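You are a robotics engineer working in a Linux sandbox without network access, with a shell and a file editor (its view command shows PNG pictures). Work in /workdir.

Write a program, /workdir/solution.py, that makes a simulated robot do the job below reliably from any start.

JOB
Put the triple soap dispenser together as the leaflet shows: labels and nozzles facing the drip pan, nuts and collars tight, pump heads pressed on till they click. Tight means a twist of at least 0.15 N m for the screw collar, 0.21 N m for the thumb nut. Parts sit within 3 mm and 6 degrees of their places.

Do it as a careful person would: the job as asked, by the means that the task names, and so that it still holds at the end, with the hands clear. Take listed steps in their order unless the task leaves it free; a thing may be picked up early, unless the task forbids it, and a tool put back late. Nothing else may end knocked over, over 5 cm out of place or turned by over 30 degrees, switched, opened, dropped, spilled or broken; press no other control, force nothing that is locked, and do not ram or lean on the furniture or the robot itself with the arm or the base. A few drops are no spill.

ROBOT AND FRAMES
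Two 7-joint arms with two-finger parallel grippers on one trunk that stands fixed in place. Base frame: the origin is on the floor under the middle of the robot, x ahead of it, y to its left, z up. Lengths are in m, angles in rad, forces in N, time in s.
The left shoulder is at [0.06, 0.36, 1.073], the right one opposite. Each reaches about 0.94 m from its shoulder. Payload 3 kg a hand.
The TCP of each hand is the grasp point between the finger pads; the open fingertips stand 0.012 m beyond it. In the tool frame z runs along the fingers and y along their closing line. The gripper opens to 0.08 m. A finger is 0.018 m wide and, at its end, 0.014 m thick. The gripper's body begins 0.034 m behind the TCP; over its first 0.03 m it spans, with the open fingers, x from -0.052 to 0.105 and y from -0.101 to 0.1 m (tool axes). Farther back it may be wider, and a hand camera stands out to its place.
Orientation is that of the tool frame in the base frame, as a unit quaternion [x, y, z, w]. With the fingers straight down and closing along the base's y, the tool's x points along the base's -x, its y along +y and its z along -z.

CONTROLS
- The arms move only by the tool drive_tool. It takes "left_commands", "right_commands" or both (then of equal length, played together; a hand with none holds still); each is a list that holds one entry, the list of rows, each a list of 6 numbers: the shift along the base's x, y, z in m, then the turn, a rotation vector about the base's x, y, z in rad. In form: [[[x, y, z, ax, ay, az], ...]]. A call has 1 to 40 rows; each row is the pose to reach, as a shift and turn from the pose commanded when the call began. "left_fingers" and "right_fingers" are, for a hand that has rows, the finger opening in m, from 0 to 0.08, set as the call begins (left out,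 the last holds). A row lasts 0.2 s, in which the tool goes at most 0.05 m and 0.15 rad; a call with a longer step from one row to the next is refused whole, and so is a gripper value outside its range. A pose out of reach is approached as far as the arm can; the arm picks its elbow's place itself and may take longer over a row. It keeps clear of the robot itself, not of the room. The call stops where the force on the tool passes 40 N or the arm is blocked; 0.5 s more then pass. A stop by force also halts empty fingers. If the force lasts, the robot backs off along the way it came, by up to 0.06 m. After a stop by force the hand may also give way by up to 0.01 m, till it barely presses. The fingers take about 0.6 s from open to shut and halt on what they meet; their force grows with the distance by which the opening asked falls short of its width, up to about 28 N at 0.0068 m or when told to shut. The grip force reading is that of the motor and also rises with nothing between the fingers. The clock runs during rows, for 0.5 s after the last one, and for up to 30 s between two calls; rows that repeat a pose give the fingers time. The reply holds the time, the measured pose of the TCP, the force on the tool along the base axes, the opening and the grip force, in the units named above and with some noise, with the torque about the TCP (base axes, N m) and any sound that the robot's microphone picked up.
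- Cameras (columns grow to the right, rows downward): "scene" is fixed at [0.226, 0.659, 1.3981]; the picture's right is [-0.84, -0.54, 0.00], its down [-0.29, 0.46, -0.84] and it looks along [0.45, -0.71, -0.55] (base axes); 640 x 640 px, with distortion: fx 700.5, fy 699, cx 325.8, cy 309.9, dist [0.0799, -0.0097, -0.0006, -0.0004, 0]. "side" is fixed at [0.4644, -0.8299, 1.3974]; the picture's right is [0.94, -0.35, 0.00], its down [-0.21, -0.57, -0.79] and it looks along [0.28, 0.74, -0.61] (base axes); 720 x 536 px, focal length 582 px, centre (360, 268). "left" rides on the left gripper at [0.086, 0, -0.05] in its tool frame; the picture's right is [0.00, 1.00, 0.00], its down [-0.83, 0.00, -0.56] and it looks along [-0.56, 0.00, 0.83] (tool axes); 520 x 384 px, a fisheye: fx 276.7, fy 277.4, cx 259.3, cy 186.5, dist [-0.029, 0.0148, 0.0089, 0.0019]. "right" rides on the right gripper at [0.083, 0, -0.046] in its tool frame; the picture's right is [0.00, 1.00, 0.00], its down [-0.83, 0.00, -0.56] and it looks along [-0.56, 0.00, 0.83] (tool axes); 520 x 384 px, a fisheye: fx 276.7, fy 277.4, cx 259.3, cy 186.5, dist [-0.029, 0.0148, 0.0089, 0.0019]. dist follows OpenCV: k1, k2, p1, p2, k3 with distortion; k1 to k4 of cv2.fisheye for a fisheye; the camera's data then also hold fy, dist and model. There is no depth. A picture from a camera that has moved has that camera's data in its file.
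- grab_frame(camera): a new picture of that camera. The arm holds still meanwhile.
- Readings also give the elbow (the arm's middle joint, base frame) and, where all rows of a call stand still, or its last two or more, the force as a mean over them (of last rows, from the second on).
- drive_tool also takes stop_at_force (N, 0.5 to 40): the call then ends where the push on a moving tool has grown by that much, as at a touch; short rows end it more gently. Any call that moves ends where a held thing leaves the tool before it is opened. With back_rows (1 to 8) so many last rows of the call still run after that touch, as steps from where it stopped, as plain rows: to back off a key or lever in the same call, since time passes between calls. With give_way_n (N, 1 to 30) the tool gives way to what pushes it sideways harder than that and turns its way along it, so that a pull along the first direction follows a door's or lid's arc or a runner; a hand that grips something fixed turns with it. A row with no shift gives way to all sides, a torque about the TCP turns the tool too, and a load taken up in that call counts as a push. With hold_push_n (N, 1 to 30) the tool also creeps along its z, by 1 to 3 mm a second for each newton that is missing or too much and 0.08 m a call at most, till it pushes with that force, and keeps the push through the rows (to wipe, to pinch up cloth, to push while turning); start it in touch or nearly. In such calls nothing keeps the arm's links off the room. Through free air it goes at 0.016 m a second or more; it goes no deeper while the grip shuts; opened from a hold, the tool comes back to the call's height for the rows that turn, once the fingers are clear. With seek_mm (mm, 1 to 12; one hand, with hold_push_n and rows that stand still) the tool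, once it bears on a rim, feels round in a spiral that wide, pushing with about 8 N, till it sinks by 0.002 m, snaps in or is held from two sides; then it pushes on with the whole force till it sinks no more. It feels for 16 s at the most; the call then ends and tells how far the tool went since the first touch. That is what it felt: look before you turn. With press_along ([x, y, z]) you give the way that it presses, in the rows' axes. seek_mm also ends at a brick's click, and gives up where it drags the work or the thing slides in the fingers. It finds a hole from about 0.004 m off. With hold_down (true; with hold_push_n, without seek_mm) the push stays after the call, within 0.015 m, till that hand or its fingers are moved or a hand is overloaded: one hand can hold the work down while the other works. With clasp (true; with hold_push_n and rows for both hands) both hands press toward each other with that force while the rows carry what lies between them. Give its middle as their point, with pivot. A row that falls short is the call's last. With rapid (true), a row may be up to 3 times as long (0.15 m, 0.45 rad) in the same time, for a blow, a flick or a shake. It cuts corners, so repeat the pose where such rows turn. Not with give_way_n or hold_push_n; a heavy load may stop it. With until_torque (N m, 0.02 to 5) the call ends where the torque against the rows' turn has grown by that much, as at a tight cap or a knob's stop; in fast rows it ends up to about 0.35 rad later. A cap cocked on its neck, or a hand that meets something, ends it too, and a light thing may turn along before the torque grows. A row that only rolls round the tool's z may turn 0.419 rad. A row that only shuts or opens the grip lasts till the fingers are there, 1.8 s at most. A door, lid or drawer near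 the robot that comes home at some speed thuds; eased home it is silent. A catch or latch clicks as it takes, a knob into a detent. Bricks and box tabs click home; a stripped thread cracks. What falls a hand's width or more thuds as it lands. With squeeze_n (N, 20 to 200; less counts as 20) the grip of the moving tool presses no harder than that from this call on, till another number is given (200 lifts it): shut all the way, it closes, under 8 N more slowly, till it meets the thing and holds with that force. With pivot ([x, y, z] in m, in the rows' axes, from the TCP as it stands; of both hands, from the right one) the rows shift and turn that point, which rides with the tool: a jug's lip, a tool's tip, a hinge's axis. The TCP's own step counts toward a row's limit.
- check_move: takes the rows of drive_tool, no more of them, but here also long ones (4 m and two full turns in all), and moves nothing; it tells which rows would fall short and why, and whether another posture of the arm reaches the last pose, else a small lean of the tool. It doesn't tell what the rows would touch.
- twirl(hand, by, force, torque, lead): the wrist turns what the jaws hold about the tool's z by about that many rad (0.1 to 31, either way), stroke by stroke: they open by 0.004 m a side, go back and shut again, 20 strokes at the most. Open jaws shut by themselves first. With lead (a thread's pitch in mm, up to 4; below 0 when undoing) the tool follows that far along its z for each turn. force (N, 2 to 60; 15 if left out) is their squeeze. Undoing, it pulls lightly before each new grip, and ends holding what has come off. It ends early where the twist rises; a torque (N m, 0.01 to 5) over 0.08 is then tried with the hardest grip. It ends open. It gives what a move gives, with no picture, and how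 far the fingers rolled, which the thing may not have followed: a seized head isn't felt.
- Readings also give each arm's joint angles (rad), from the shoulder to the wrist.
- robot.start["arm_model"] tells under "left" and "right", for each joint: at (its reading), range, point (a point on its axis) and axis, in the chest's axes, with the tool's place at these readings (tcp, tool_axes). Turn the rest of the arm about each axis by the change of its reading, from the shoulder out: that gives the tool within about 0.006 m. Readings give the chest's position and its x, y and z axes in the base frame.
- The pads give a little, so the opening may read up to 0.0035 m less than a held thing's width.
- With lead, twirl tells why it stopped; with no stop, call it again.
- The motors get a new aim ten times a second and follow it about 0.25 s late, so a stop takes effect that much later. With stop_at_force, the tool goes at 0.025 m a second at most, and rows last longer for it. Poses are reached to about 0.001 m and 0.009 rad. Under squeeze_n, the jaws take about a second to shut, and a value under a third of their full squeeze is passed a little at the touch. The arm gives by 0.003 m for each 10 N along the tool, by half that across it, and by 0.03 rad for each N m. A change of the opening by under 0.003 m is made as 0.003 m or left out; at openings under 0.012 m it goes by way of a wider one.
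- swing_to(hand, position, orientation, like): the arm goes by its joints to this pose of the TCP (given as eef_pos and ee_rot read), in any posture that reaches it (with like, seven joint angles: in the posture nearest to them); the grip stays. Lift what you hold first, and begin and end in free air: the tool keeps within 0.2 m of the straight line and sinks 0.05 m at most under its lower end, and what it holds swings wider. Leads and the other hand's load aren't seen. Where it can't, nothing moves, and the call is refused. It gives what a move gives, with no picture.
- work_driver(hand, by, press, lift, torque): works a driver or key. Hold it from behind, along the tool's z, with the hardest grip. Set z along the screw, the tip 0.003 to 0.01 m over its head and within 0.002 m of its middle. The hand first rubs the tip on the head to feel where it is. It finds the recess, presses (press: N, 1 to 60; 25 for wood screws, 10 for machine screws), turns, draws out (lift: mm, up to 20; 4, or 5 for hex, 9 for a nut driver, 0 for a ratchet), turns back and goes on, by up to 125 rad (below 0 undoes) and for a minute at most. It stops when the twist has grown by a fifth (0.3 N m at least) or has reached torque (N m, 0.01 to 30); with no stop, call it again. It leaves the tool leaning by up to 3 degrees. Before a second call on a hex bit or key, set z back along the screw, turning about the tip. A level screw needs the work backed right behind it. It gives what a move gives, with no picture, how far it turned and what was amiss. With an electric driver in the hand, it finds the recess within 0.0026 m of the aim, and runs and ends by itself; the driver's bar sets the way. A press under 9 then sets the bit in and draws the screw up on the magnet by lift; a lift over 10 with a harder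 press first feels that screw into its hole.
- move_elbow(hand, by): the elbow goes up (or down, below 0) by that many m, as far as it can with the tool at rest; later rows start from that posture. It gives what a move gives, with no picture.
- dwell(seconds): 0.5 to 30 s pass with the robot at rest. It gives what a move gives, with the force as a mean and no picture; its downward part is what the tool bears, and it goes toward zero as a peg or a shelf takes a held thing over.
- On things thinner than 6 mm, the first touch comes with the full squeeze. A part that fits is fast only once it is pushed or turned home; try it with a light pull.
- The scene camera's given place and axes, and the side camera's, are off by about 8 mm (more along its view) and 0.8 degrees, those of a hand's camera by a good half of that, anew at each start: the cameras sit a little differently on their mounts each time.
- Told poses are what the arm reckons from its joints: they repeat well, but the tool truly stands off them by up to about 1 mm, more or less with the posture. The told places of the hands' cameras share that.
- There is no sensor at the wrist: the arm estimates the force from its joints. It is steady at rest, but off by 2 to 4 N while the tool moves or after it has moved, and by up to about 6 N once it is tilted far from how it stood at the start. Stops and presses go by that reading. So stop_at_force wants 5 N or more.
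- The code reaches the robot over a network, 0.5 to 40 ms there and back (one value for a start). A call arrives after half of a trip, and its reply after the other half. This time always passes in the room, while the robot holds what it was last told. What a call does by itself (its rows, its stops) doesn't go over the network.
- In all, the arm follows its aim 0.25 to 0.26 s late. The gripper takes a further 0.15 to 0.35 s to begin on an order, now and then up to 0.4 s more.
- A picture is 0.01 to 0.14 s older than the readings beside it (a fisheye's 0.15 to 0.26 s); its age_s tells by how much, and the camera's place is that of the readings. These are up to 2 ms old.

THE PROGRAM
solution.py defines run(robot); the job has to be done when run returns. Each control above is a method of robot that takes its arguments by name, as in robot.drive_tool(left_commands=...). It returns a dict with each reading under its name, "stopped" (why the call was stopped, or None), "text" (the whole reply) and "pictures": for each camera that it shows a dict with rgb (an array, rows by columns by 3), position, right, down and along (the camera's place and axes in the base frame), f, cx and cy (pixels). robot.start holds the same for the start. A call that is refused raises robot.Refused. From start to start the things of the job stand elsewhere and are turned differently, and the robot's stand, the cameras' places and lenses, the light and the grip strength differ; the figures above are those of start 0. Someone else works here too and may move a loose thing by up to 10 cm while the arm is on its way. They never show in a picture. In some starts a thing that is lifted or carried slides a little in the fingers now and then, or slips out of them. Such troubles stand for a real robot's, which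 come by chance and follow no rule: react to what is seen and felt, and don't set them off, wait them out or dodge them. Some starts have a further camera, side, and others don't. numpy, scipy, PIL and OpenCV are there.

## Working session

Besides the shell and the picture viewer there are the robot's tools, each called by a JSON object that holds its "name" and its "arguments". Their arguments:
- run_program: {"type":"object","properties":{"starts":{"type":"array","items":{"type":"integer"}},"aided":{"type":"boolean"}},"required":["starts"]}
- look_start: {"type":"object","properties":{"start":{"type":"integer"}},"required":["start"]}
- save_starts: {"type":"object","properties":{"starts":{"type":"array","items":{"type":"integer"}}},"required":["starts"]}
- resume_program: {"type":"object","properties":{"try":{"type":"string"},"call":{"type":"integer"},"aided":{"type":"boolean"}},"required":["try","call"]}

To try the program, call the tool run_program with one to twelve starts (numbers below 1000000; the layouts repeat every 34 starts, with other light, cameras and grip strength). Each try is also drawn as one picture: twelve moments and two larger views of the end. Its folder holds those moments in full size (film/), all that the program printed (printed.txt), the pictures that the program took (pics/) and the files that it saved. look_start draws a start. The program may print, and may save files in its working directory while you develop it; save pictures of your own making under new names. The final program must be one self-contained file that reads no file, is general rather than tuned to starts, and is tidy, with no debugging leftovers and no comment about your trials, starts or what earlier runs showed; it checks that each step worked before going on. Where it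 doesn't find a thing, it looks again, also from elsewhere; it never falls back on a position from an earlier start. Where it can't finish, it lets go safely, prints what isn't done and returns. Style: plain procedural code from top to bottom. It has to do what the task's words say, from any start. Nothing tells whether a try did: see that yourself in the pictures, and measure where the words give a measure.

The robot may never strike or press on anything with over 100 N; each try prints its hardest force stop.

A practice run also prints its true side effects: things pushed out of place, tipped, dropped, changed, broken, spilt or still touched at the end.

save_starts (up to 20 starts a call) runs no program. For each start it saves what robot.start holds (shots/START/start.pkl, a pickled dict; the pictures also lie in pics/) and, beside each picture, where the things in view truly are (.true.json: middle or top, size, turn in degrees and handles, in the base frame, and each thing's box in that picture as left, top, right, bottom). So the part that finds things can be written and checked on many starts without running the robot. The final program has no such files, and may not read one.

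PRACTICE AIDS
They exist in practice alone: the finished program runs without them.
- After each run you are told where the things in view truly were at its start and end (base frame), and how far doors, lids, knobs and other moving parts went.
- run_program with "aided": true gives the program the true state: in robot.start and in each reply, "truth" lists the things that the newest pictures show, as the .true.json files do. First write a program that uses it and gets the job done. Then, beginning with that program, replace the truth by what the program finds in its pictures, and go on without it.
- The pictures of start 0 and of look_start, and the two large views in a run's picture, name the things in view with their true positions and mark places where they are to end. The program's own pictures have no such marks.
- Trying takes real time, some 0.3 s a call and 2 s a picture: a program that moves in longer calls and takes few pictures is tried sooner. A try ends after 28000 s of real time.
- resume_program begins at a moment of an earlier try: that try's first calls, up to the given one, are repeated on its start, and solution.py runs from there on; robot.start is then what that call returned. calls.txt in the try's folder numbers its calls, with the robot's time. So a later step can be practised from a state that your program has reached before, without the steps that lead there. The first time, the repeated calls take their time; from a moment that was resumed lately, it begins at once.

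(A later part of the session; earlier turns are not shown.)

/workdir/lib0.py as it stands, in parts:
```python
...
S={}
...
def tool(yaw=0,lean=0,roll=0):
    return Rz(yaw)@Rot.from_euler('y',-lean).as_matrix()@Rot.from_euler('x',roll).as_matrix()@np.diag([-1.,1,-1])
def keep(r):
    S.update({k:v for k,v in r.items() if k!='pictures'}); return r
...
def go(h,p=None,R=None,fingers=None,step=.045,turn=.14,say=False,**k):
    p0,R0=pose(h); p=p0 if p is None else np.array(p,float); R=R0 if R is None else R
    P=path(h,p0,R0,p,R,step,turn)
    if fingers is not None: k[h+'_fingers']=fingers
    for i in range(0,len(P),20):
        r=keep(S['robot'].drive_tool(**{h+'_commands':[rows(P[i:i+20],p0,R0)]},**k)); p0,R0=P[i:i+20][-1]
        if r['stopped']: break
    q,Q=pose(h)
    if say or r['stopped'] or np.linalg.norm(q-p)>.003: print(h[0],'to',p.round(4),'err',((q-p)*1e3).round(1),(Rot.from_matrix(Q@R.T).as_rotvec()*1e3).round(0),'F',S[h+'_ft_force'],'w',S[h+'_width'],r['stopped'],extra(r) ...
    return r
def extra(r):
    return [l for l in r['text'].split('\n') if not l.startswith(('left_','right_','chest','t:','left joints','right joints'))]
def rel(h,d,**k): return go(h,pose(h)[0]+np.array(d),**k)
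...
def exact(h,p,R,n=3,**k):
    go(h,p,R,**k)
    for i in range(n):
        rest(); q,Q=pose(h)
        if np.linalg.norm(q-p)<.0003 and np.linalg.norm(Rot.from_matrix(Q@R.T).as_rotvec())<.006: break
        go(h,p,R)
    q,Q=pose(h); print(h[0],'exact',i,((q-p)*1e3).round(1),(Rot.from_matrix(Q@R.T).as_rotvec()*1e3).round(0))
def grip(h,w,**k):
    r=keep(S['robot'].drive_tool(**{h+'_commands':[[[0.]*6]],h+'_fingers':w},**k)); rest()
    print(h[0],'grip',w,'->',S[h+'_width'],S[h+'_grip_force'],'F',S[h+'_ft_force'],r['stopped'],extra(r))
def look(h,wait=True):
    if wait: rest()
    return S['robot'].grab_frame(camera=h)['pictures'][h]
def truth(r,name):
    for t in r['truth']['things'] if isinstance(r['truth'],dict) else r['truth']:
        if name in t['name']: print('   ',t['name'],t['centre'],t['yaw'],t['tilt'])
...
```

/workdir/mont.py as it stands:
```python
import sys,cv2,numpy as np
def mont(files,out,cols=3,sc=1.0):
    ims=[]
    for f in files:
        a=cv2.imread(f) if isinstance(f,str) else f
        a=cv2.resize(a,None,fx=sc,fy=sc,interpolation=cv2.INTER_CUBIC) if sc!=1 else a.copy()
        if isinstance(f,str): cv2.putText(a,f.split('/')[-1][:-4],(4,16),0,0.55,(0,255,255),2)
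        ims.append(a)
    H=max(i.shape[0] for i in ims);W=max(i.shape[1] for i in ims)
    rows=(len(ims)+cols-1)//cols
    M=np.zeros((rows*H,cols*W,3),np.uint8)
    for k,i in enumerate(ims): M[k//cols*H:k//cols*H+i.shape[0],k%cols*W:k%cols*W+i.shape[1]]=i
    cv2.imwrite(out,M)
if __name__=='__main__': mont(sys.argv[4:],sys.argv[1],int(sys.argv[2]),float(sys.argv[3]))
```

View /workdir/v/a.png

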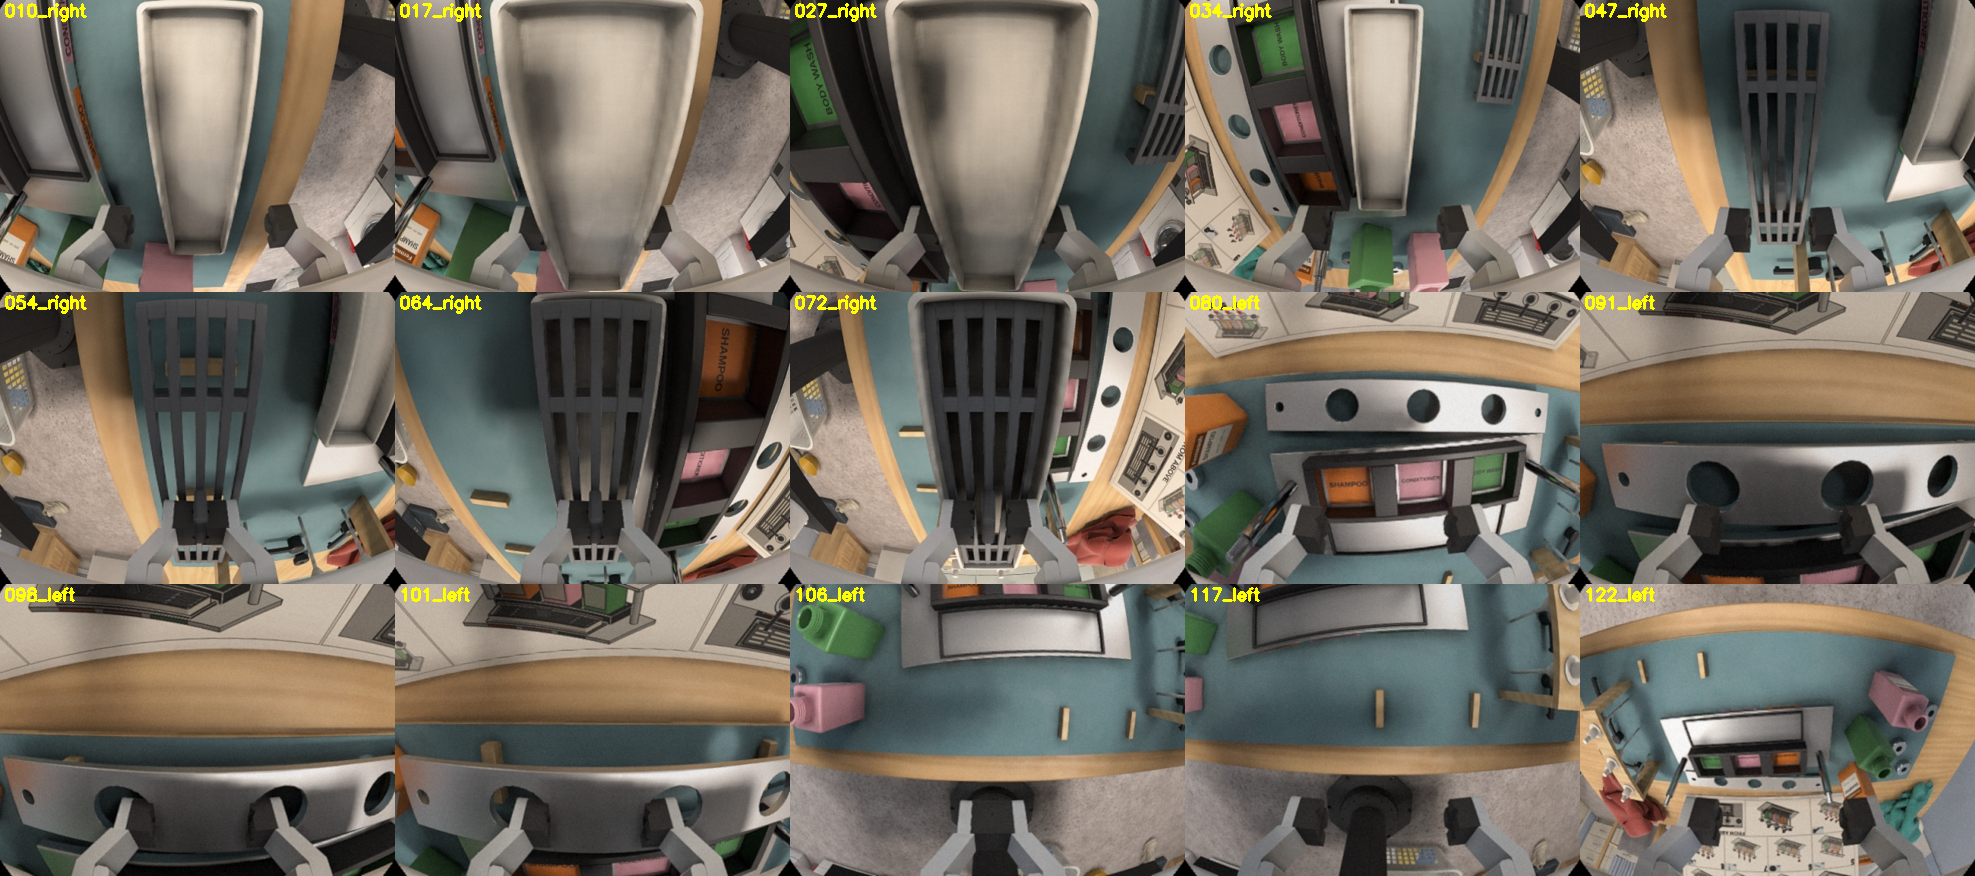

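```bash
cd /workdir && sed -i "s/if not l.startswith(('left_'/if not l.startswith(('stopped','left_'/; s/S\[h+'_width'\],r\['stopped'\],extra(r))/S[h+'_width'],(r['stopped'] or '')[:70],extra(r))/" lib0.py && cat > e.py <<'E'
def main(robot):
    pi=np.pi; A=np.array
    h='right'; R=tool(pi/2)
    go('left',[.5,.42,1.05],tool(0))
    d=A([-.0233,0,0])
    go(h,d+[.605,.1,.92],R,fingers=.022); exact(h,d+[.6047,.0995,.80],R)
    go(h,d+[.6047,.0995,.768],R,step=.02,say=True); grip(h,0); truth(S,'pan')
    go(h,d+[.605,.1,.82],R,say=True); look(h); truth(S,'pan')
    go(h,d+[.7026,-.0006,.82],R); exact(h,d+[.7026,-.0006,.79],R); look(h); truth(S,'pan')
    go(h,d+[.7026,-.0006,.770],R,stop_at_force=6,say=True); truth(S,'pan'); grip(h,.016); 
    go(h,d+[.7026,0,.87],R); look(h); truth(S,'pan')
    go(h,[.62,-.114,.92],tool(-pi/2),fingers=.03); R=tool(-pi/2); exact(h,[.6047,-.1145,.81],R); look(h)
    go(h,[.6047,-.1145,.787],R,step=.02,say=True); grip(h,0)
    go(h,[.605,-.114,.83],R,say=True); go(h,[.7026,-.0006,.83],R)
    exact(h,[.7026,-.0006,.812],R); look(h); truth(S,'drip')
    go(h,[.7026,-.0006,.78],R,stop_at_force=6,say=True); truth(S,'drip'); grip(h,.013)
    go(h,[.7026,0,.92],R); look(h); truth(S,'drip')
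    go(h,[.5,-.42,1.05],tool(0))
    h='left'; R=tool(pi,-np.radians(23)); z=R[:,2]; c=A([.8483,.0343,.764])
    go(h,[.72,.05,1.0],R,fingers=.056); go(h,c-z*.12,R); exact(h,c-z*.03,R); look(h)
    go(h,c-z*.005,R,stop_at_force=8,say=True); grip(h,0); truth(S,'bar')
    rel(h,[0,0,.03],step=.01,say=True); look(h); truth(S,'bar')
    rel(h,[0,0,.11],step=.015,say=True); look(h); truth(S,'bar'); go(h,[.592,.035,.91],R,step=.02); look(h); truth(S,'bar')
    c=A([.592,-.114+.035+.015,.762])-z*.005
    go(h,c+[0,0,.12],R,step=.02); go(h,c+[0,0,.01],R,step=.02); go(h,c-[0,0,.01],R,stop_at_force=6,say=True); grip(h,.056); rel(h,-z*.04,step=.02); rel(h,[0,0,.1]); look(h); truth(S,'bar')
    go(h,[.6,.05,1.0],tool(0)); look(h)
E
cat lib0.py e.py > solution.py
```

```text
(no output)
```

{"name": "run_program", "arguments": {"starts": [1], "aided": true}}

```text
start 1: the program ran to its end; ended at 109 s after 100 calls; force stops 0; side effects: none; picture: runs/007_start1/film.png
truly, at the start (base frame, m): shampoo flask middle [0.834, 0.21, 0.807], turned -37.0 degrees; dip tube pump middle [0.654, -0.223, 0.818], turned -90.0 degrees; conditioner flask middle [0.635, 0.225, 0.807], turned -96.0 degrees; dip tube pump middle [0.72, -0.223, 0.818], turned -90.0 degrees; body wash flask middle [0.719, 0.2, 0.807], turned 150.0 degrees; dip tube pump middle [0.786, -0.223, 0.818], turned -90.0 degrees; lock bar middle [0.848, 0.0, 0.764], turned -90.0 degrees; drip pan middle [0.605, 0.1, 0.758], turned -90.0 degrees; drip grate middle [0.605, -0.114, 0.773], turned -90.0 degrees; screw collar middle [0.677, 0.342, 0.757], turned -131.0 degrees; pump head middle [0.63, -0.29, 0.759], turned -90.0 degrees; screw collar middle [0.761, 0.294, 0.757], turned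 -27.0 degrees; pump head middle [0.72, -0.29, 0.759], turned -90.0 degrees; screw collar middle [0.824, 0.336, 0.757], turned -29.0 degrees; pump head middle [0.822, -0.289, 0.759], turned -15.0 degrees; thumb nut middle [0.689, -0.336, 0.757], turned 31.0 degrees
truly, at the end (base frame, m): shampoo flask middle [0.834, 0.21, 0.807], turned -36.0 degrees; dip tube pump middle [0.654, -0.223, 0.818], turned -90.0 degrees; conditioner flask middle [0.635, 0.225, 0.807], turned -96.0 degrees; dip tube pump middle [0.72, -0.223, 0.818], turned -90.0 degrees; body wash flask middle [0.719, 0.2, 0.807], turned 150.0 degrees; dip tube pump middle [0.786, -0.223, 0.818], turned -90.0 degrees; lock bar middle [0.592, -0.099, 0.762], turned -90.0 degrees; drip pan middle [0.703, 0.0, 0.77], turned -90.0 degrees; drip grate middle [0.702, 0.0, 0.779], turned -90.0 degrees; screw collar middle [0.677, 0.342, 0.757], turned -131.0 degrees; pump head middle [0.63, -0.29, 0.759], turned -90.0 degrees; screw collar middle [0.761, 0.294, 0.757], turned -26.0 degrees; pump head middle [0.72, -0.29, 0.759], turned -90.0 degrees; screw collar middle [0.824, 0.336, 0.757], turned -29.0 degrees; pump head middle [0.822, -0.289, 0.759], turned -15.0 degrees; thumb nut middle [0.689, -0.336, 0.757], turned 31.0 degrees
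r exact 2 [ 0.  -0.2  0. ] [-3.  0. -1.]
r to [0.5814 0.0995 0.768 ] err [-0.1  0.3  0.8] [ 6. -0. -3.] F [-1.3, -1.5, 0.4] w 0.022  []
r grip 0 -> 0.0023 31.1 F [-1.4, -1.4, 0.9] None []
    drip pan [0.604, 0.1, 0.758] -90.0 0
r to [0.5817 0.1    0.82  ] err [0.2 0.2 0.1] [-1. -1. -3.] F [-1.2, -1.7, -0.4] w 0.0023  []
    drip pan [0.605, 0.1, 0.809] -90.0 0
r exact 2 [-0.4 -0.7  0.8] [-1. -1.  0.]
    drip pan [0.702, -0.001, 0.78] -90.0 0
r to [ 6.793e-01 -6.000e-04  7.700e-01] err [ 0.9  0.2 10.6] [0. 0. 0.] F [-0.7, -1.2, 0.8] w 0.0023 stopped in row 1 (right hand): the force on the tool changed by as muc []
    drip pan [0.703, 0.0, 0.77] -90.0 0
r grip 0.016 -> 0.0162 0.1 F [-0.8, -1.3, 0.4] None []
    drip pan [0.703, 0.0, 0.77] -90.0 0
r exact 2 [ 0.   0.  -0.1] [ 0. -3. -3.]
r to [ 0.6047 -0.1145  0.787 ] err [-0.8  0.   0.4] [0. 0. 7.] F [-0.4, -1.1, 1.1] w 0.0302  []
r grip 0 -> 0.0052 30.5 F [-0.3, -1.3, 0.9] None []
r to [ 0.605 -0.114  0.83 ] err [-0.8 -0.5 -0.7] [-1.  1. -3.] F [0.3, -0.4, 0.3] w 0.0052  []
r exact 2 [-0.5  0.2  0.6] [ 0.  0. -3.]
    drip pan [0.703, 0.0, 0.77] -90.0 0
    drip grate [0.702, 0.0, 0.795] -90.0 0
r to [ 7.026e-01 -6.000e-04  7.800e-01] err [-0.5  0.3 15.8] [ 0.  0. -3.] F [0.1, -1.7, 0.8] w 0.0052 stopped in row 1 (right hand): the force on the tool changed by as muc []
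    drip pan [0.703, 0.0, 0.77] -90.0 0
    drip grate [0.702, 0.0, 0.779] -90.0 0
r grip 0.013 -> 0.0133 0.0 F [-0.2, -1.8, 0.0] None []
    drip pan [0.703, 0.0, 0.77] -90.0 0
    drip grate [0.702, 0.0, 0.779] -90.0 0
l exact 2 [0.6 0.  0.5] [-1. -3.  6.]
l to [0.8463 0.0343 0.7686] err [-0.1  0.2 -0.5] [-2.  1. -2.] F [-1.4, 1.0, 0.8] w 0.056  []
l grip 0 -> 0.0406 30.6 F [-1.3, 1.2, 0.6] None []
    lock bar [0.848, -0.001, 0.764] -90.0 0
l to [0.8462 0.0345 0.7983] err [-0.7  0.  -0.8] [ 2. -0. -2.] F [-1.1, 1.2, -4.0] w 0.0406  []
    lock bar [0.847, -0.001, 0.794] -90.0 0
l to [0.8458 0.0345 0.908 ] err [ 0.2  0.5 -0.4] [ 0.  2. -0.] F [-0.5, -0.3, -2.5] w 0.0406  []
    lock bar [0.848, 0.0, 0.904] -90.0 0
    lock bar [0.594, 0.0, 0.906] -90.0 0
l to [ 0.59   -0.064   0.7566] err [ 0.4 -0.2  9.6] [-1.  3.  6.] F [-0.5, 0.4, 1.0] w 0.0406 stopped in row 1 (left hand): the force on the tool changed by as much []
l grip 0.056 -> 0.0557 0.0 F [-1.0, 0.3, 1.3] None []
    lock bar [0.592, -0.099, 0.762] -90.0 0
```

```bash
cd /workdir; cut -c1-170 runs/007_start1/printed.txt
```

```text
r exact 2 [ 0.  -0.2  0. ] [-3.  0. -1.]
r to [0.5814 0.0995 0.768 ] err [-0.1  0.3  0.8] [ 6. -0. -3.] F [-1.3, -1.5, 0.4] w 0.022  []
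r grip 0 -> 0.0023 31.1 F [-1.4, -1.4, 0.9] None []
    drip pan [0.604, 0.1, 0.758] -90.0 0
r to [0.5817 0.1    0.82  ] err [0.2 0.2 0.1] [-1. -1. -3.] F [-1.2, -1.7, -0.4] w 0.0023  []
    drip pan [0.605, 0.1, 0.809] -90.0 0
r exact 2 [-0.4 -0.7  0.8] [-1. -1.  0.]
    drip pan [0.702, -0.001, 0.78] -90.0 0
r to [ 6.793e-01 -6.000e-04  7.700e-01] err [ 0.9  0.2 10.6] [0. 0. 0.] F [-0.7, -1.2, 0.8] w 0.0023 stopped in row 1 (right hand): the force on the tool changed by as mu
    drip pan [0.703, 0.0, 0.77] -90.0 0
r grip 0.016 -> 0.0162 0.1 F [-0.8, -1.3, 0.4] None []
    drip pan [0.703, 0.0, 0.77] -90.0 0
r exact 2 [ 0.   0.  -0.1] [ 0. -3. -3.]
r to [ 0.6047 -0.1145  0.787 ] err [-0.8  0.   0.4] [0. 0. 7.] F [-0.4, -1.1, 1.1] w 0.0302  []
r grip 0 -> 0.0052 30.5 F [-0.3, -1.3, 0.9] None []
r to [ 0.605 -0.114  0.83 ] err [-0.8 -0.5 -0.7] [-1.  1. -3.] F [0.3, -0.4, 0.3] w 0.0052  []
r exact 2 [-0.5  0.2  0.6] [ 0.  0. -3.]
    drip pan [0.703, 0.0, 0.77] -90.0 0
    drip grate [0.702, 0.0, 0.795] -90.0 0
r to [ 7.026e-01 -6.000e-04  7.800e-01] err [-0.5  0.3 15.8] [ 0.  0. -3.] F [0.1, -1.7, 0.8] w 0.0052 stopped in row 1 (right hand): the force on the tool changed by as 
    drip pan [0.703, 0.0, 0.77] -90.0 0
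    drip grate [0.702, 0.0, 0.779] -90.0 0
r grip 0.013 -> 0.0133 0.0 F [-0.2, -1.8, 0.0] None []
    drip pan [0.703, 0.0, 0.77] -90.0 0
    drip grate [0.702, 0.0, 0.779] -90.0 0
l exact 2 [0.6 0.  0.5] [-1. -3.  6.]
l to [0.8463 0.0343 0.7686] err [-0.1  0.2 -0.5] [-2.  1. -2.] F [-1.4, 1.0, 0.8] w 0.056  []
l grip 0 -> 0.0406 30.6 F [-1.3, 1.2, 0.6] None []
    lock bar [0.848, -0.001, 0.764] -90.0 0
l to [0.8462 0.0345 0.7983] err [-0.7  0.  -0.8] [ 2. -0. -2.] F [-1.1, 1.2, -4.0] w 0.0406  []
    lock bar [0.847, -0.001, 0.794] -90.0 0
l to [0.8458 0.0345 0.908 ] err [ 0.2  0.5 -0.4] [ 0.  2. -0.] F [-0.5, -0.3, -2.5] w 0.0406  []
    lock bar [0.848, 0.0, 0.904] -90.0 0
    lock bar [0.594, 0.0, 0.906] -90.0 0
l to [ 0.59   -0.064   0.7566] err [ 0.4 -0.2  9.6] [-1.  3.  6.] F [-0.5, 0.4, 1.0] w 0.0406 stopped in row 1 (left hand): the force on the tool changed by as much []
l grip 0.056 -> 0.0557 0.0 F [-1.0, 0.3, 1.3] None []
    lock bar [0.592, -0.099, 0.762] -90.0 0
```

```bash
cd /workdir
cat > e.py <<'E'
def main(robot):
    pi=np.pi; A=np.array; rad=np.radians
    h='left'
    for nm,c,y0,y1,lean,py in (('cond',[.635,.225],-6,0,0,0),('body',[.719,.2],-151,-31,12,-.07),('shamp',[.834,.21],0,-53,0,.07)):
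        R=tool(rad(y0),rad(lean)); c=A(c+[.857])+[.0003,-.0007,0]
        go(h,c+[0,0,.12],R,fingers=.045); exact(h,c+[0,0,.035],R); look(h)
        go(h,c,R,step=.02,say=True); grip(h,0); truth(S,nm)
        rel(h,[0,0,.14],step=.025,say=True); look(h); truth(S,nm)
        R=tool(rad(y1),rad(lean)); t=A([.7653,-.0007+py,.869])
        go(h,t+[0,0,.13],R,step=.03); exact(h,t+[0,0,.03],R,step=.03); look(h); truth(S,nm)
        go(h,t-[0,0,.004],R,stop_at_force=7,say=True); truth(S,nm); grip(h,.04); rel(h,[0,0,.11]); look(h); truth(S,nm)
    R=tool(-pi/2); c=A([.592,-.099+.035-.0007,.765])
    go(h,[.6,0,.98],R,fingers=.06); go(h,c+[0,0,.1],R); exact(h,c+[0,0,.03],R); look(h); go(h,c,R,step=.02,say=True); grip(h,0); truth(S,'bar')
    rel(h,[0,0,.14],step=.02,say=True); look(h); truth(S,'bar')
    t=A([.7653,.035-.0007,.860]); go(h,t+[0,0,.045],R,step=.02); exact(h,t+[0,0,.028],R); look(h); truth(S,'bar')
    go(h,t-[0,0,.004],R,stop_at_force=7,say=True); truth(S,'bar'); grip(h,.055); rel(h,[0,0,.1]); go(h,[.68,.0,.98],tool(0)); look(h); truth(S,'bar')
    go(h,[.5,.42,1.05],tool(0))
E
cat lib0.py e.py > solution.py
```

```text
(no output)
```

{"name": "resume_program", "arguments": {"try": "runs/007_start1", "call": 99, "aided": true}}

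```text
start 1: the program ran to its end; ended at 244 s after 131 calls; force stops 0; side effects: none; picture: runs/008_start1/film.png
truly, at the start (base frame, m): shampoo flask middle [0.834, 0.21, 0.807], turned -37.0 degrees; dip tube pump middle [0.654, -0.223, 0.818], turned -90.0 degrees; conditioner flask middle [0.635, 0.225, 0.807], turned -96.0 degrees; dip tube pump middle [0.72, -0.223, 0.818], turned -90.0 degrees; body wash flask middle [0.719, 0.2, 0.807], turned 150.0 degrees; dip tube pump middle [0.786, -0.223, 0.818], turned -90.0 degrees; lock bar middle [0.848, 0.0, 0.764], turned -90.0 degrees; drip pan middle [0.605, 0.1, 0.758], turned -90.0 degrees; drip grate middle [0.605, -0.114, 0.773], turned -90.0 degrees; screw collar middle [0.677, 0.342, 0.757], turned -131.0 degrees; pump head middle [0.63, -0.29, 0.759], turned -90.0 degrees; screw collar middle [0.761, 0.294, 0.757], turned -27.0 degrees; pump head middle [0.72, -0.29, 0.759], turned -90.0 degrees; screw collar middle [0.824, 0.336, 0.757], turned -29.0 degrees; pump head middle [0.822, -0.289, 0.759], turned -15.0 degrees; thumb nut middle [0.689, -0.336, 0.757], turned 31.0 degrees
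truly, at the end (base frame, m): shampoo flask middle [0.835, 0.21, 0.807], turned -34.0 degrees; dip tube pump middle [0.654, -0.223, 0.818], turned -90.0 degrees; conditioner flask middle [0.765, 0.0, 0.819], turned -90.0 degrees; dip tube pump middle [0.72, -0.223, 0.818], turned -90.0 degrees; body wash flask middle [0.765, -0.07, 0.819], turned -90.0 degrees; dip tube pump middle [0.786, -0.223, 0.818], turned -90.0 degrees; lock bar middle [0.766, 0.0, 0.856], turned -90.0 degrees; drip pan middle [0.703, 0.0, 0.77], turned -90.0 degrees; drip grate middle [0.702, 0.0, 0.779], turned -90.0 degrees; screw collar middle [0.677, 0.342, 0.757], turned -131.0 degrees; pump head middle [0.63, -0.29, 0.759], turned -90.0 degrees; screw collar middle [0.761, 0.294, 0.757], turned -27.0 degrees; pump head middle [0.72, -0.29, 0.759], turned -90.0 degrees; screw collar middle [0.824, 0.336, 0.757], turned -29.0 degrees; pump head middle [0.822, -0.289, 0.759], turned -15.0 degrees; thumb nut middle [0.689, -0.336, 0.757], turned 31.0 degrees
by as much []
    conditioner flask [0.765, 0.0, 0.819] -90.0 0
l grip 0.04 -> 0.0406 0.0 F [-1.9, -0.3, 0.9] None []
    conditioner flask [0.765, 0.0, 0.819] -90.0 0
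l exact 2 [ 0.2 -0.3  0.4] [ 6. -7.  2.]
l to [0.7193 0.1993 0.857 ] err [-0.1 -0.4 -0.2] [-1.  3. -8.] F [-1.5, 0.8, 0.2] w 0.0444  []
l grip 0 -> 0.0255 31.1 F [-1.4, 0.9, -0.2] None []
    body wash flask [0.719, 0.199, 0.807] 150.0 0
l to [0.7192 0.199  0.9968] err [-0.3  0.   0.5] [0. 0. 0.] F [0.1, 0.9, -1.6] w 0.0255  []
    body wash flask [0.719, 0.199, 0.947] 150.0 0
l exact 2 [-0.7  0.9 -0.3] [-7.  6.  5.]
    body wash flask [0.763, -0.07, 0.849] -89.0 1
l to [ 0.7653 -0.0707  0.865 ] err [0.3 0.1 3.7] [-3.  0.  4.] F [-0.1, 0.9, 2.2] w 0.0252 stopped in row 1 (left hand): the force on the tool changed by as much []
    body wash flask [0.765, -0.07, 0.819] -89.0 0
l grip 0.04 -> 0.0403 0.0 F [-0.3, 0.8, 1.8] None []
    body wash flask [0.765, -0.07, 0.819] -89.0 0
l exact 2 [0.1 0.1 0. ] [ 2. -6.  0.]
l to [0.8343 0.2093 0.857 ] err [ 0.4 -0.1  0.7] [ 4. -2.  0.] F [-0.8, 1.5, -0.2] w 0.0452  []
l grip 0 -> 0.0244 30.9 F [-0.5, 0.9, 0.2] None []
    shampoo flask [0.834, 0.209, 0.807] -36.0 0
l to [0.8347 0.2094 0.9969] err [-0.9  0.4 -0.3] [-0. -0.  2.] F [-1.6, 0.1, -0.6] w 0.0 stopped in row 6 (left hand): the held thing left the tool; the comman ['heard: thud']
    shampoo flask [0.835, 0.21, 0.807] -34.0 0
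l exact 2 [ 0.   0.5 -0.4] [-7. -1. -7.]
    shampoo flask [0.835, 0.21, 0.807] -34.0 0
l to [0.7653 0.0693 0.865 ] err [-0.1  0.6  0.2] [-1. -2.  2.] F [-1.1, 1.0, 1.8] w 0.0  []
    shampoo flask [0.835, 0.21, 0.807] -34.0 0
l grip 0.04 -> 0.04 0.0 F [-1.1, 1.0, 1.7] None []
    shampoo flask [0.835, 0.21, 0.807] -34.0 0
l exact 2 [-0.3  0.4  0. ] [ 1.  1. -3.]
l to [ 0.592  -0.0647  0.765 ] err [ 1.1 -1.2  6. ] [  1. -18.  11.] F [-4.6, 4.8, 12.7] w 0.0592  []
l grip 0 -> 0.0438 30.9 F [0.4, 2.6, 8.7] None []
    lock bar [0.595, -0.1, 0.762] -90.0 11
l to [ 0.5951 -0.066   0.9111] err [-2.6  1.1 -6.6] [ 4. 16.  0.] F [0.2, 0.5, -3.0] w 0.0438  []
    lock bar [0.592, -0.099, 0.896] -91.0 10
l exact 2 [ 0.3  0.6 -0.6] [-6.  6. -1.]
    lock bar [0.765, 0.0, 0.879] -90.0 9
l to [0.7653 0.0343 0.856 ] err [ 0.1  0.3 10.6] [-6.  6. -3.] F [0.3, 0.4, -0.6] w 0.0435 stopped in row 1 (left hand): the force on the tool changed by as much []
    lock bar [0.765, 0.0, 0.859] -90.0 9
l grip 0.055 -> 0.0554 0.0 F [-0.8, 0.2, 1.7] None []
    lock bar [0.766, 0.0, 0.856] -90.0 0
```

```bash
cd /workdir && head -12 runs/008_start1/printed.txt | cut -c1-150; P=runs/008_start1/pics; L=($P/*left.png); echo ${#L[@]}; python3 mont.py v/a.png 4 0.95 ${L[@]: -16:8} ${L[@]: -4:4}
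```

```text
l exact 2 [ 0.2  0.3 -0.3] [ 2.  4. -1.]
l to [0.6353 0.2243 0.857 ] err [ 0.1 -0.3 -0.4] [ 2. -4. -1.] F [-1.9, 1.0, -0.1] w 0.0447  []
l grip 0 -> 0.0255 30.4 F [-1.9, 1.0, -0.1] None []
    conditioner flask [0.635, 0.224, 0.807] -96.0 1
l to [0.6354 0.2239 0.9966] err [-0.5  0.4  0. ] [0. 2. 0.] F [-0.4, 0.1, -0.8] w 0.0255  []
    conditioner flask [0.635, 0.225, 0.947] -96.0 1
l exact 2 [ 0.2 -0.4  0. ] [2. 6. 0.]
    conditioner flask [0.764, 0.0, 0.849] -90.0 1
l to [ 7.653e-01 -7.000e-04  8.650e-01] err [0.1 0.1 3.8] [ 0. -4.  0.] F [-2.0, -0.2, 1.7] w 0.0255 stopped in row 1 (left hand): the force on the to
    conditioner flask [0.765, 0.0, 0.819] -90.0 0
l grip 0.04 -> 0.0406 0.0 F [-1.9, -0.3, 0.9] None []
    conditioner flask [0.765, 0.0, 0.819] -90.0 0
16
```

View /workdir/v/a.png

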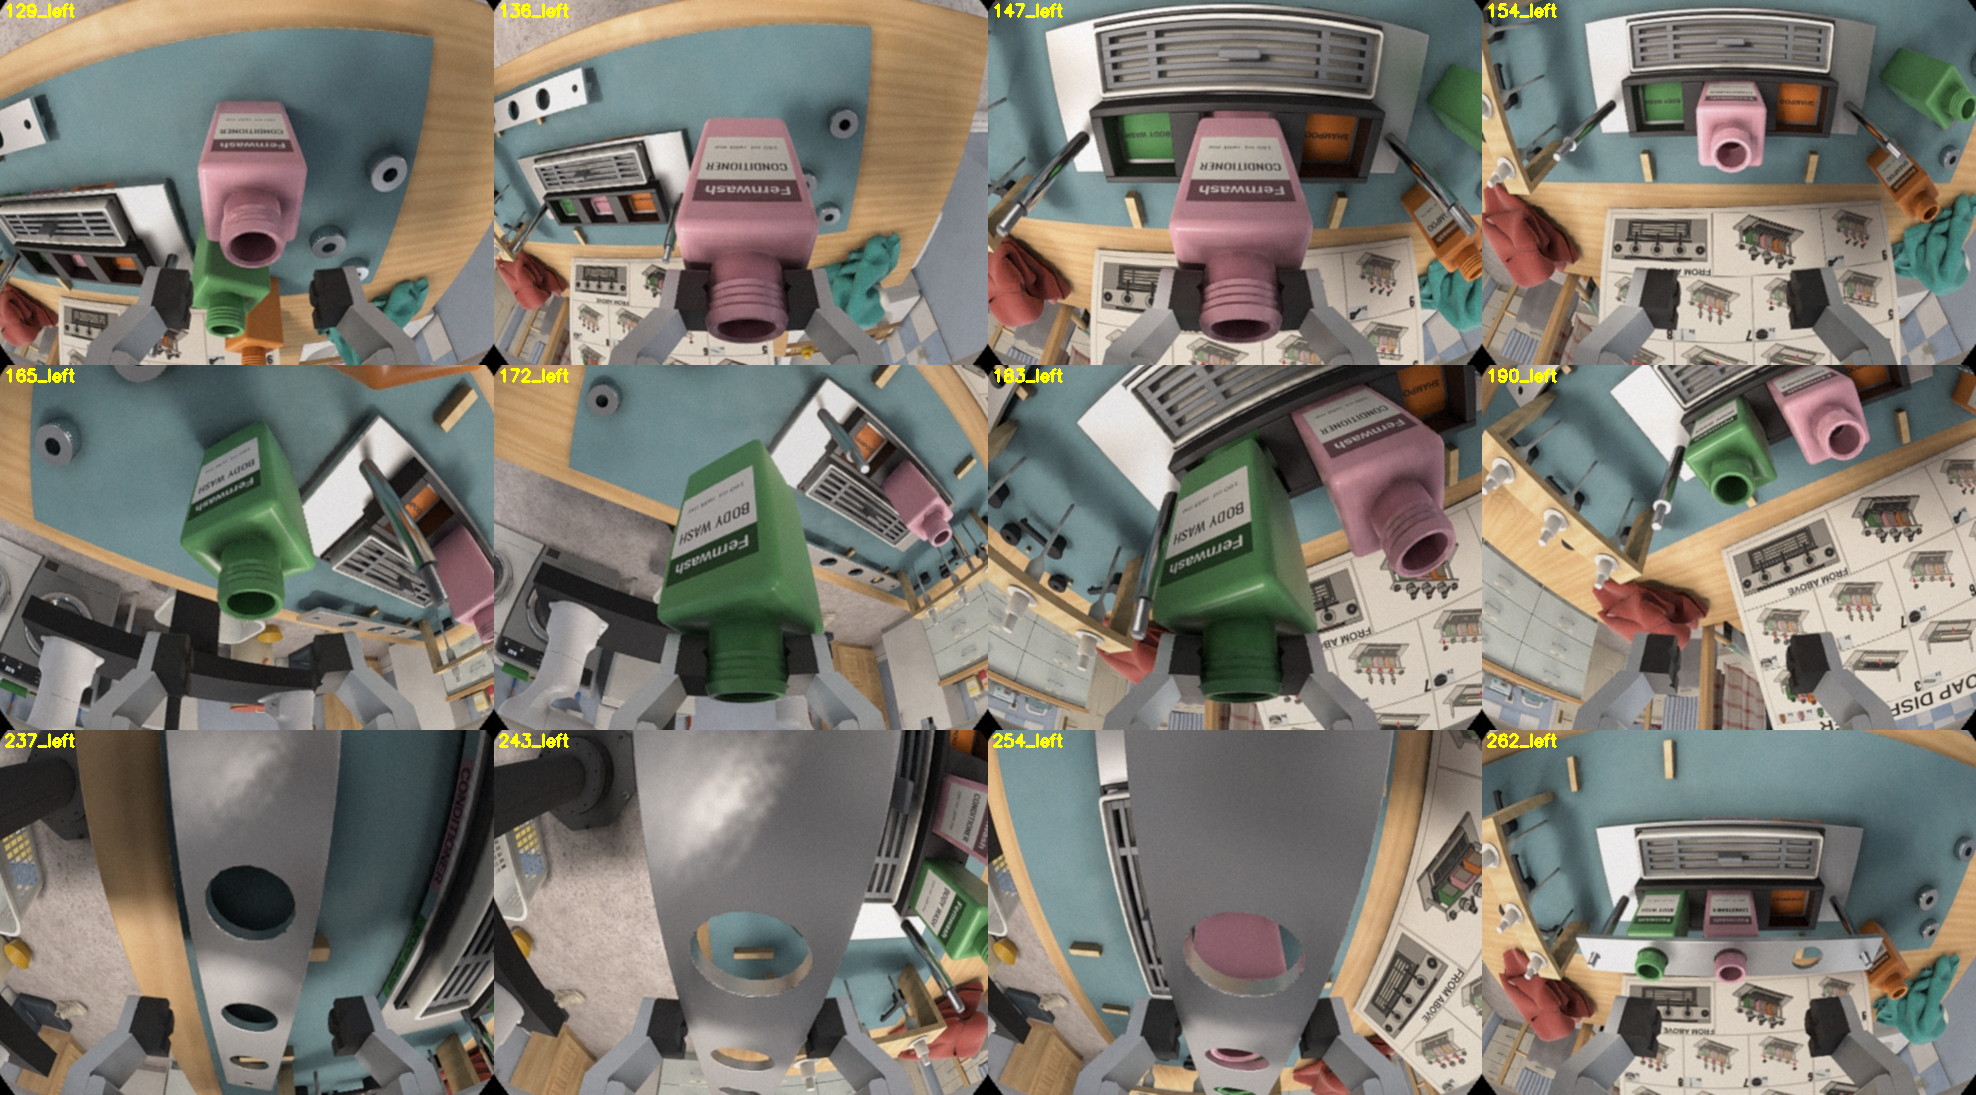

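```bash
cd /workdir
cat > e.py <<'E'
def tw(h,**k):
    t=S['t']; r=keep(S['robot'].twirl(hand=h,**k)); print('twirl',k,S[h+'_eef_pos'],S[h+'_width'],S[h+'_ft_force'],S[h+'_ft_torque'],S[h+'_joint angles'][6],round(S['t']-t),r['stopped'],extra(r))
def main(robot):
    pi=np.pi; A=np.array; rad=np.radians
    h='right'; off=A([-.0004,-.0006,0])
    R=tool(pi/2); c=A([.689,-.336,.763])+off
    go(h,c+[0,0,.2],R,fingers=.045); go(h,c+[0,0,.035],R); look(h)
    c[:2]=[t for t in S['truth'] if t['name']=='thumb nut'][0]['centre'][:2]+off[:2]; print(c)
    exact(h,c+[0,0,.03],R); go(h,c,R,step=.02,say=True); grip(h,0); 
    rel(h,[0,0,.17],step=.025,say=True); look(h); truth(S,'nut')
    t=A([.765,-.13,.859+.014])+off; R=tool(0.3)
    go(h,t+[0,0,.06],R,step=.03); exact(h,t+[0,0,.022],R); look(h); truth(S,'nut')
    go(h,t,R,stop_at_force=6,say=True); truth(S,'nut')
    tw(h,by=6.3,lead=1.25,torque=.3); look(h); truth(S,'nut')
    tw(h,by=31,lead=1.25,torque=.3); look(h); truth(S,'nut')
    rel(h,[0,0,.06]); go(h,[.7,-.13,.95],tool(0)); look(h); truth(S,'nut')
E
cat lib0.py e.py > solution.py
```

```text
(no output)
```

{"name": "resume_program", "arguments": {"try": "runs/008_start1", "call": 230, "aided": true}}

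```text
start 1: the program ran to its end; ended at 372 s after 38 calls; force stops 0; side effects: none; picture: runs/009_start1/film.png
truly, at the start (base frame, m): shampoo flask middle [0.834, 0.21, 0.807], turned -37.0 degrees; dip tube pump middle [0.654, -0.223, 0.818], turned -90.0 degrees; conditioner flask middle [0.635, 0.225, 0.807], turned -96.0 degrees; dip tube pump middle [0.72, -0.223, 0.818], turned -90.0 degrees; body wash flask middle [0.719, 0.2, 0.807], turned 150.0 degrees; dip tube pump middle [0.786, -0.223, 0.818], turned -90.0 degrees; lock bar middle [0.848, 0.0, 0.764], turned -90.0 degrees; drip pan middle [0.605, 0.1, 0.758], turned -90.0 degrees; drip grate middle [0.605, -0.114, 0.773], turned -90.0 degrees; screw collar middle [0.677, 0.342, 0.757], turned -131.0 degrees; pump head middle [0.63, -0.29, 0.759], turned -90.0 degrees; screw collar middle [0.761, 0.294, 0.757], turned -27.0 degrees; pump head middle [0.72, -0.29, 0.759], turned -90.0 degrees; screw collar middle [0.824, 0.336, 0.757], turned -29.0 degrees; pump head middle [0.822, -0.289, 0.759], turned -15.0 degrees; thumb nut middle [0.689, -0.336, 0.757], turned 31.0 degrees
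truly, at the end (base frame, m): shampoo flask middle [0.834, 0.21, 0.807], turned -37.0 degrees; dip tube pump middle [0.654, -0.223, 0.818], turned -90.0 degrees; conditioner flask middle [0.765, 0.003, 0.82], turned -90.0 degrees; dip tube pump middle [0.72, -0.223, 0.818], turned -90.0 degrees; body wash flask middle [0.783, -0.056, 0.833], turned -89.0 degrees; dip tube pump middle [0.786, -0.223, 0.818], turned -90.0 degrees; lock bar middle [0.591, -0.1, 0.762], turned -89.0 degrees; drip pan middle [0.703, 0.0, 0.77], turned -90.0 degrees; drip grate middle [0.702, 0.0, 0.779], turned -90.0 degrees; screw collar middle [0.677, 0.342, 0.757], turned -131.0 degrees; pump head middle [0.63, -0.29, 0.759], turned -90.0 degrees; screw collar middle [0.761, 0.294, 0.757], turned -27.0 degrees; pump head middle [0.72, -0.29, 0.759], turned -90.0 degrees; screw collar middle [0.824, 0.336, 0.757], turned -29.0 degrees; pump head middle [0.822, -0.289, 0.759], turned -15.0 degrees; thumb nut middle [0.765, -0.13, 0.871], turned 23.0 degrees
[ 0.6886 -0.3366  0.763 ]
r exact 2 [0.6 0.2 0.1] [ 6. -6.  1.]
r to [ 0.6886 -0.3366  0.763 ] err [-0.1  0.3  0. ] [-4. -1.  3.] F [-0.9, -0.6, 0.9] w 0.0452  []
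r grip 0 -> 0.0273 30.5 F [-0.4, -1.2, 1.1] None []
r to [ 0.6888 -0.337   0.9322] err [-0.7 -0.6  0.6] [ 1.  4. -3.] F [-1.0, -1.9, 1.5] w 0.0273  []
    thumb nut [0.688, -0.336, 0.928] 31.0 0
r exact 2 [0.3 0.1 0.3] [ 3. -6.  3.]
    thumb nut [0.765, -0.13, 0.89] -42.0 0
r to [ 0.7646 -0.1306  0.873 ] err [-0.8  0.2  7.2] [ 2. -2. -5.] F [-0.2, -1.4, 1.7] w 0.0273 stopped in row 1 (right hand): the force on the tool changed by as muc []
    thumb nut [0.765, -0.13, 0.875] -42.0 0
twirl {'by': 6.3, 'lead': 1.25, 'torque': 0.3} [0.7641, -0.1305, 0.8795] 0.0423 [0.1, -0.2, 0.9] [0.07, 0.21, 0.06] -0.024 29 None ['fingers rolled: 6.301', 'strokes: 4']
    thumb nut [0.765, -0.13, 0.874] -44.0 0
twirl {'by': 31, 'lead': 1.25, 'torque': 0.3} [0.7645, -0.1297, 0.8762] 0.0432 [-1.6, -1.5, 1.3] [0.16, -0.2, -0.1] 1.84 64 None ['fingers rolled: 17.628', 'strokes: 7']
    thumb nut [0.765, -0.13, 0.871] 23.0 0
    thumb nut [0.765, -0.13, 0.871] 23.0 0
```

```bash
cd /workdir
ls runs; P=runs/009_start1/pics; R=($P/*right.png); python3 mont.py v/a.png 3 1.0 ${R[@]: -6:6}; tail -45 runs/009_start1/calls.txt | tr '\n' ';'
```

```text
003_start1
004_start1
005_start1
006_start1
007_start1
008_start1
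009_start1
224 233.1 s drive_tool;225 234.1 s dwell;226 235.2 s drive_tool;227 238.1 s drive_tool;228 239.1 s dwell;229 239.1 s grab_frame;230 242.6 s drive_tool;231 245.6 s drive_tool;232 247.1 s drive_tool;233 248.1 s dwell;234 248.1 s grab_frame;235 249.6 s drive_tool;236 250.6 s dwell;237 251.3 s drive_tool;238 252.3 s dwell;239 253.0 s drive_tool;240 254.0 s dwell;241 254.8 s drive_tool;242 255.7 s drive_tool;243 257.3 s drive_tool;244 258.3 s dwell;245 260.2 s drive_tool;246 261.2 s dwell;247 261.2 s grab_frame;248 263.7 s drive_tool;249 264.6 s drive_tool;250 265.6 s dwell;251 266.3 s drive_tool;252 267.3 s dwell;253 268.0 s drive_tool;254 269.0 s dwell;255 269.7 s drive_tool;256 270.8 s dwell;257 270.8 s grab_frame;258 272.2 s drive_tool;259 300.8 s twirl;260 301.8 s dwell;261 301.8 s grab_frame;262 365.9 s twirl;263 366.9 s dwell;264 366.9 s grab_frame;265 367.9 s drive_tool;266 370.8 s drive_tool;267 371.8 s dwell;268 371.8 s grab_frame;
```

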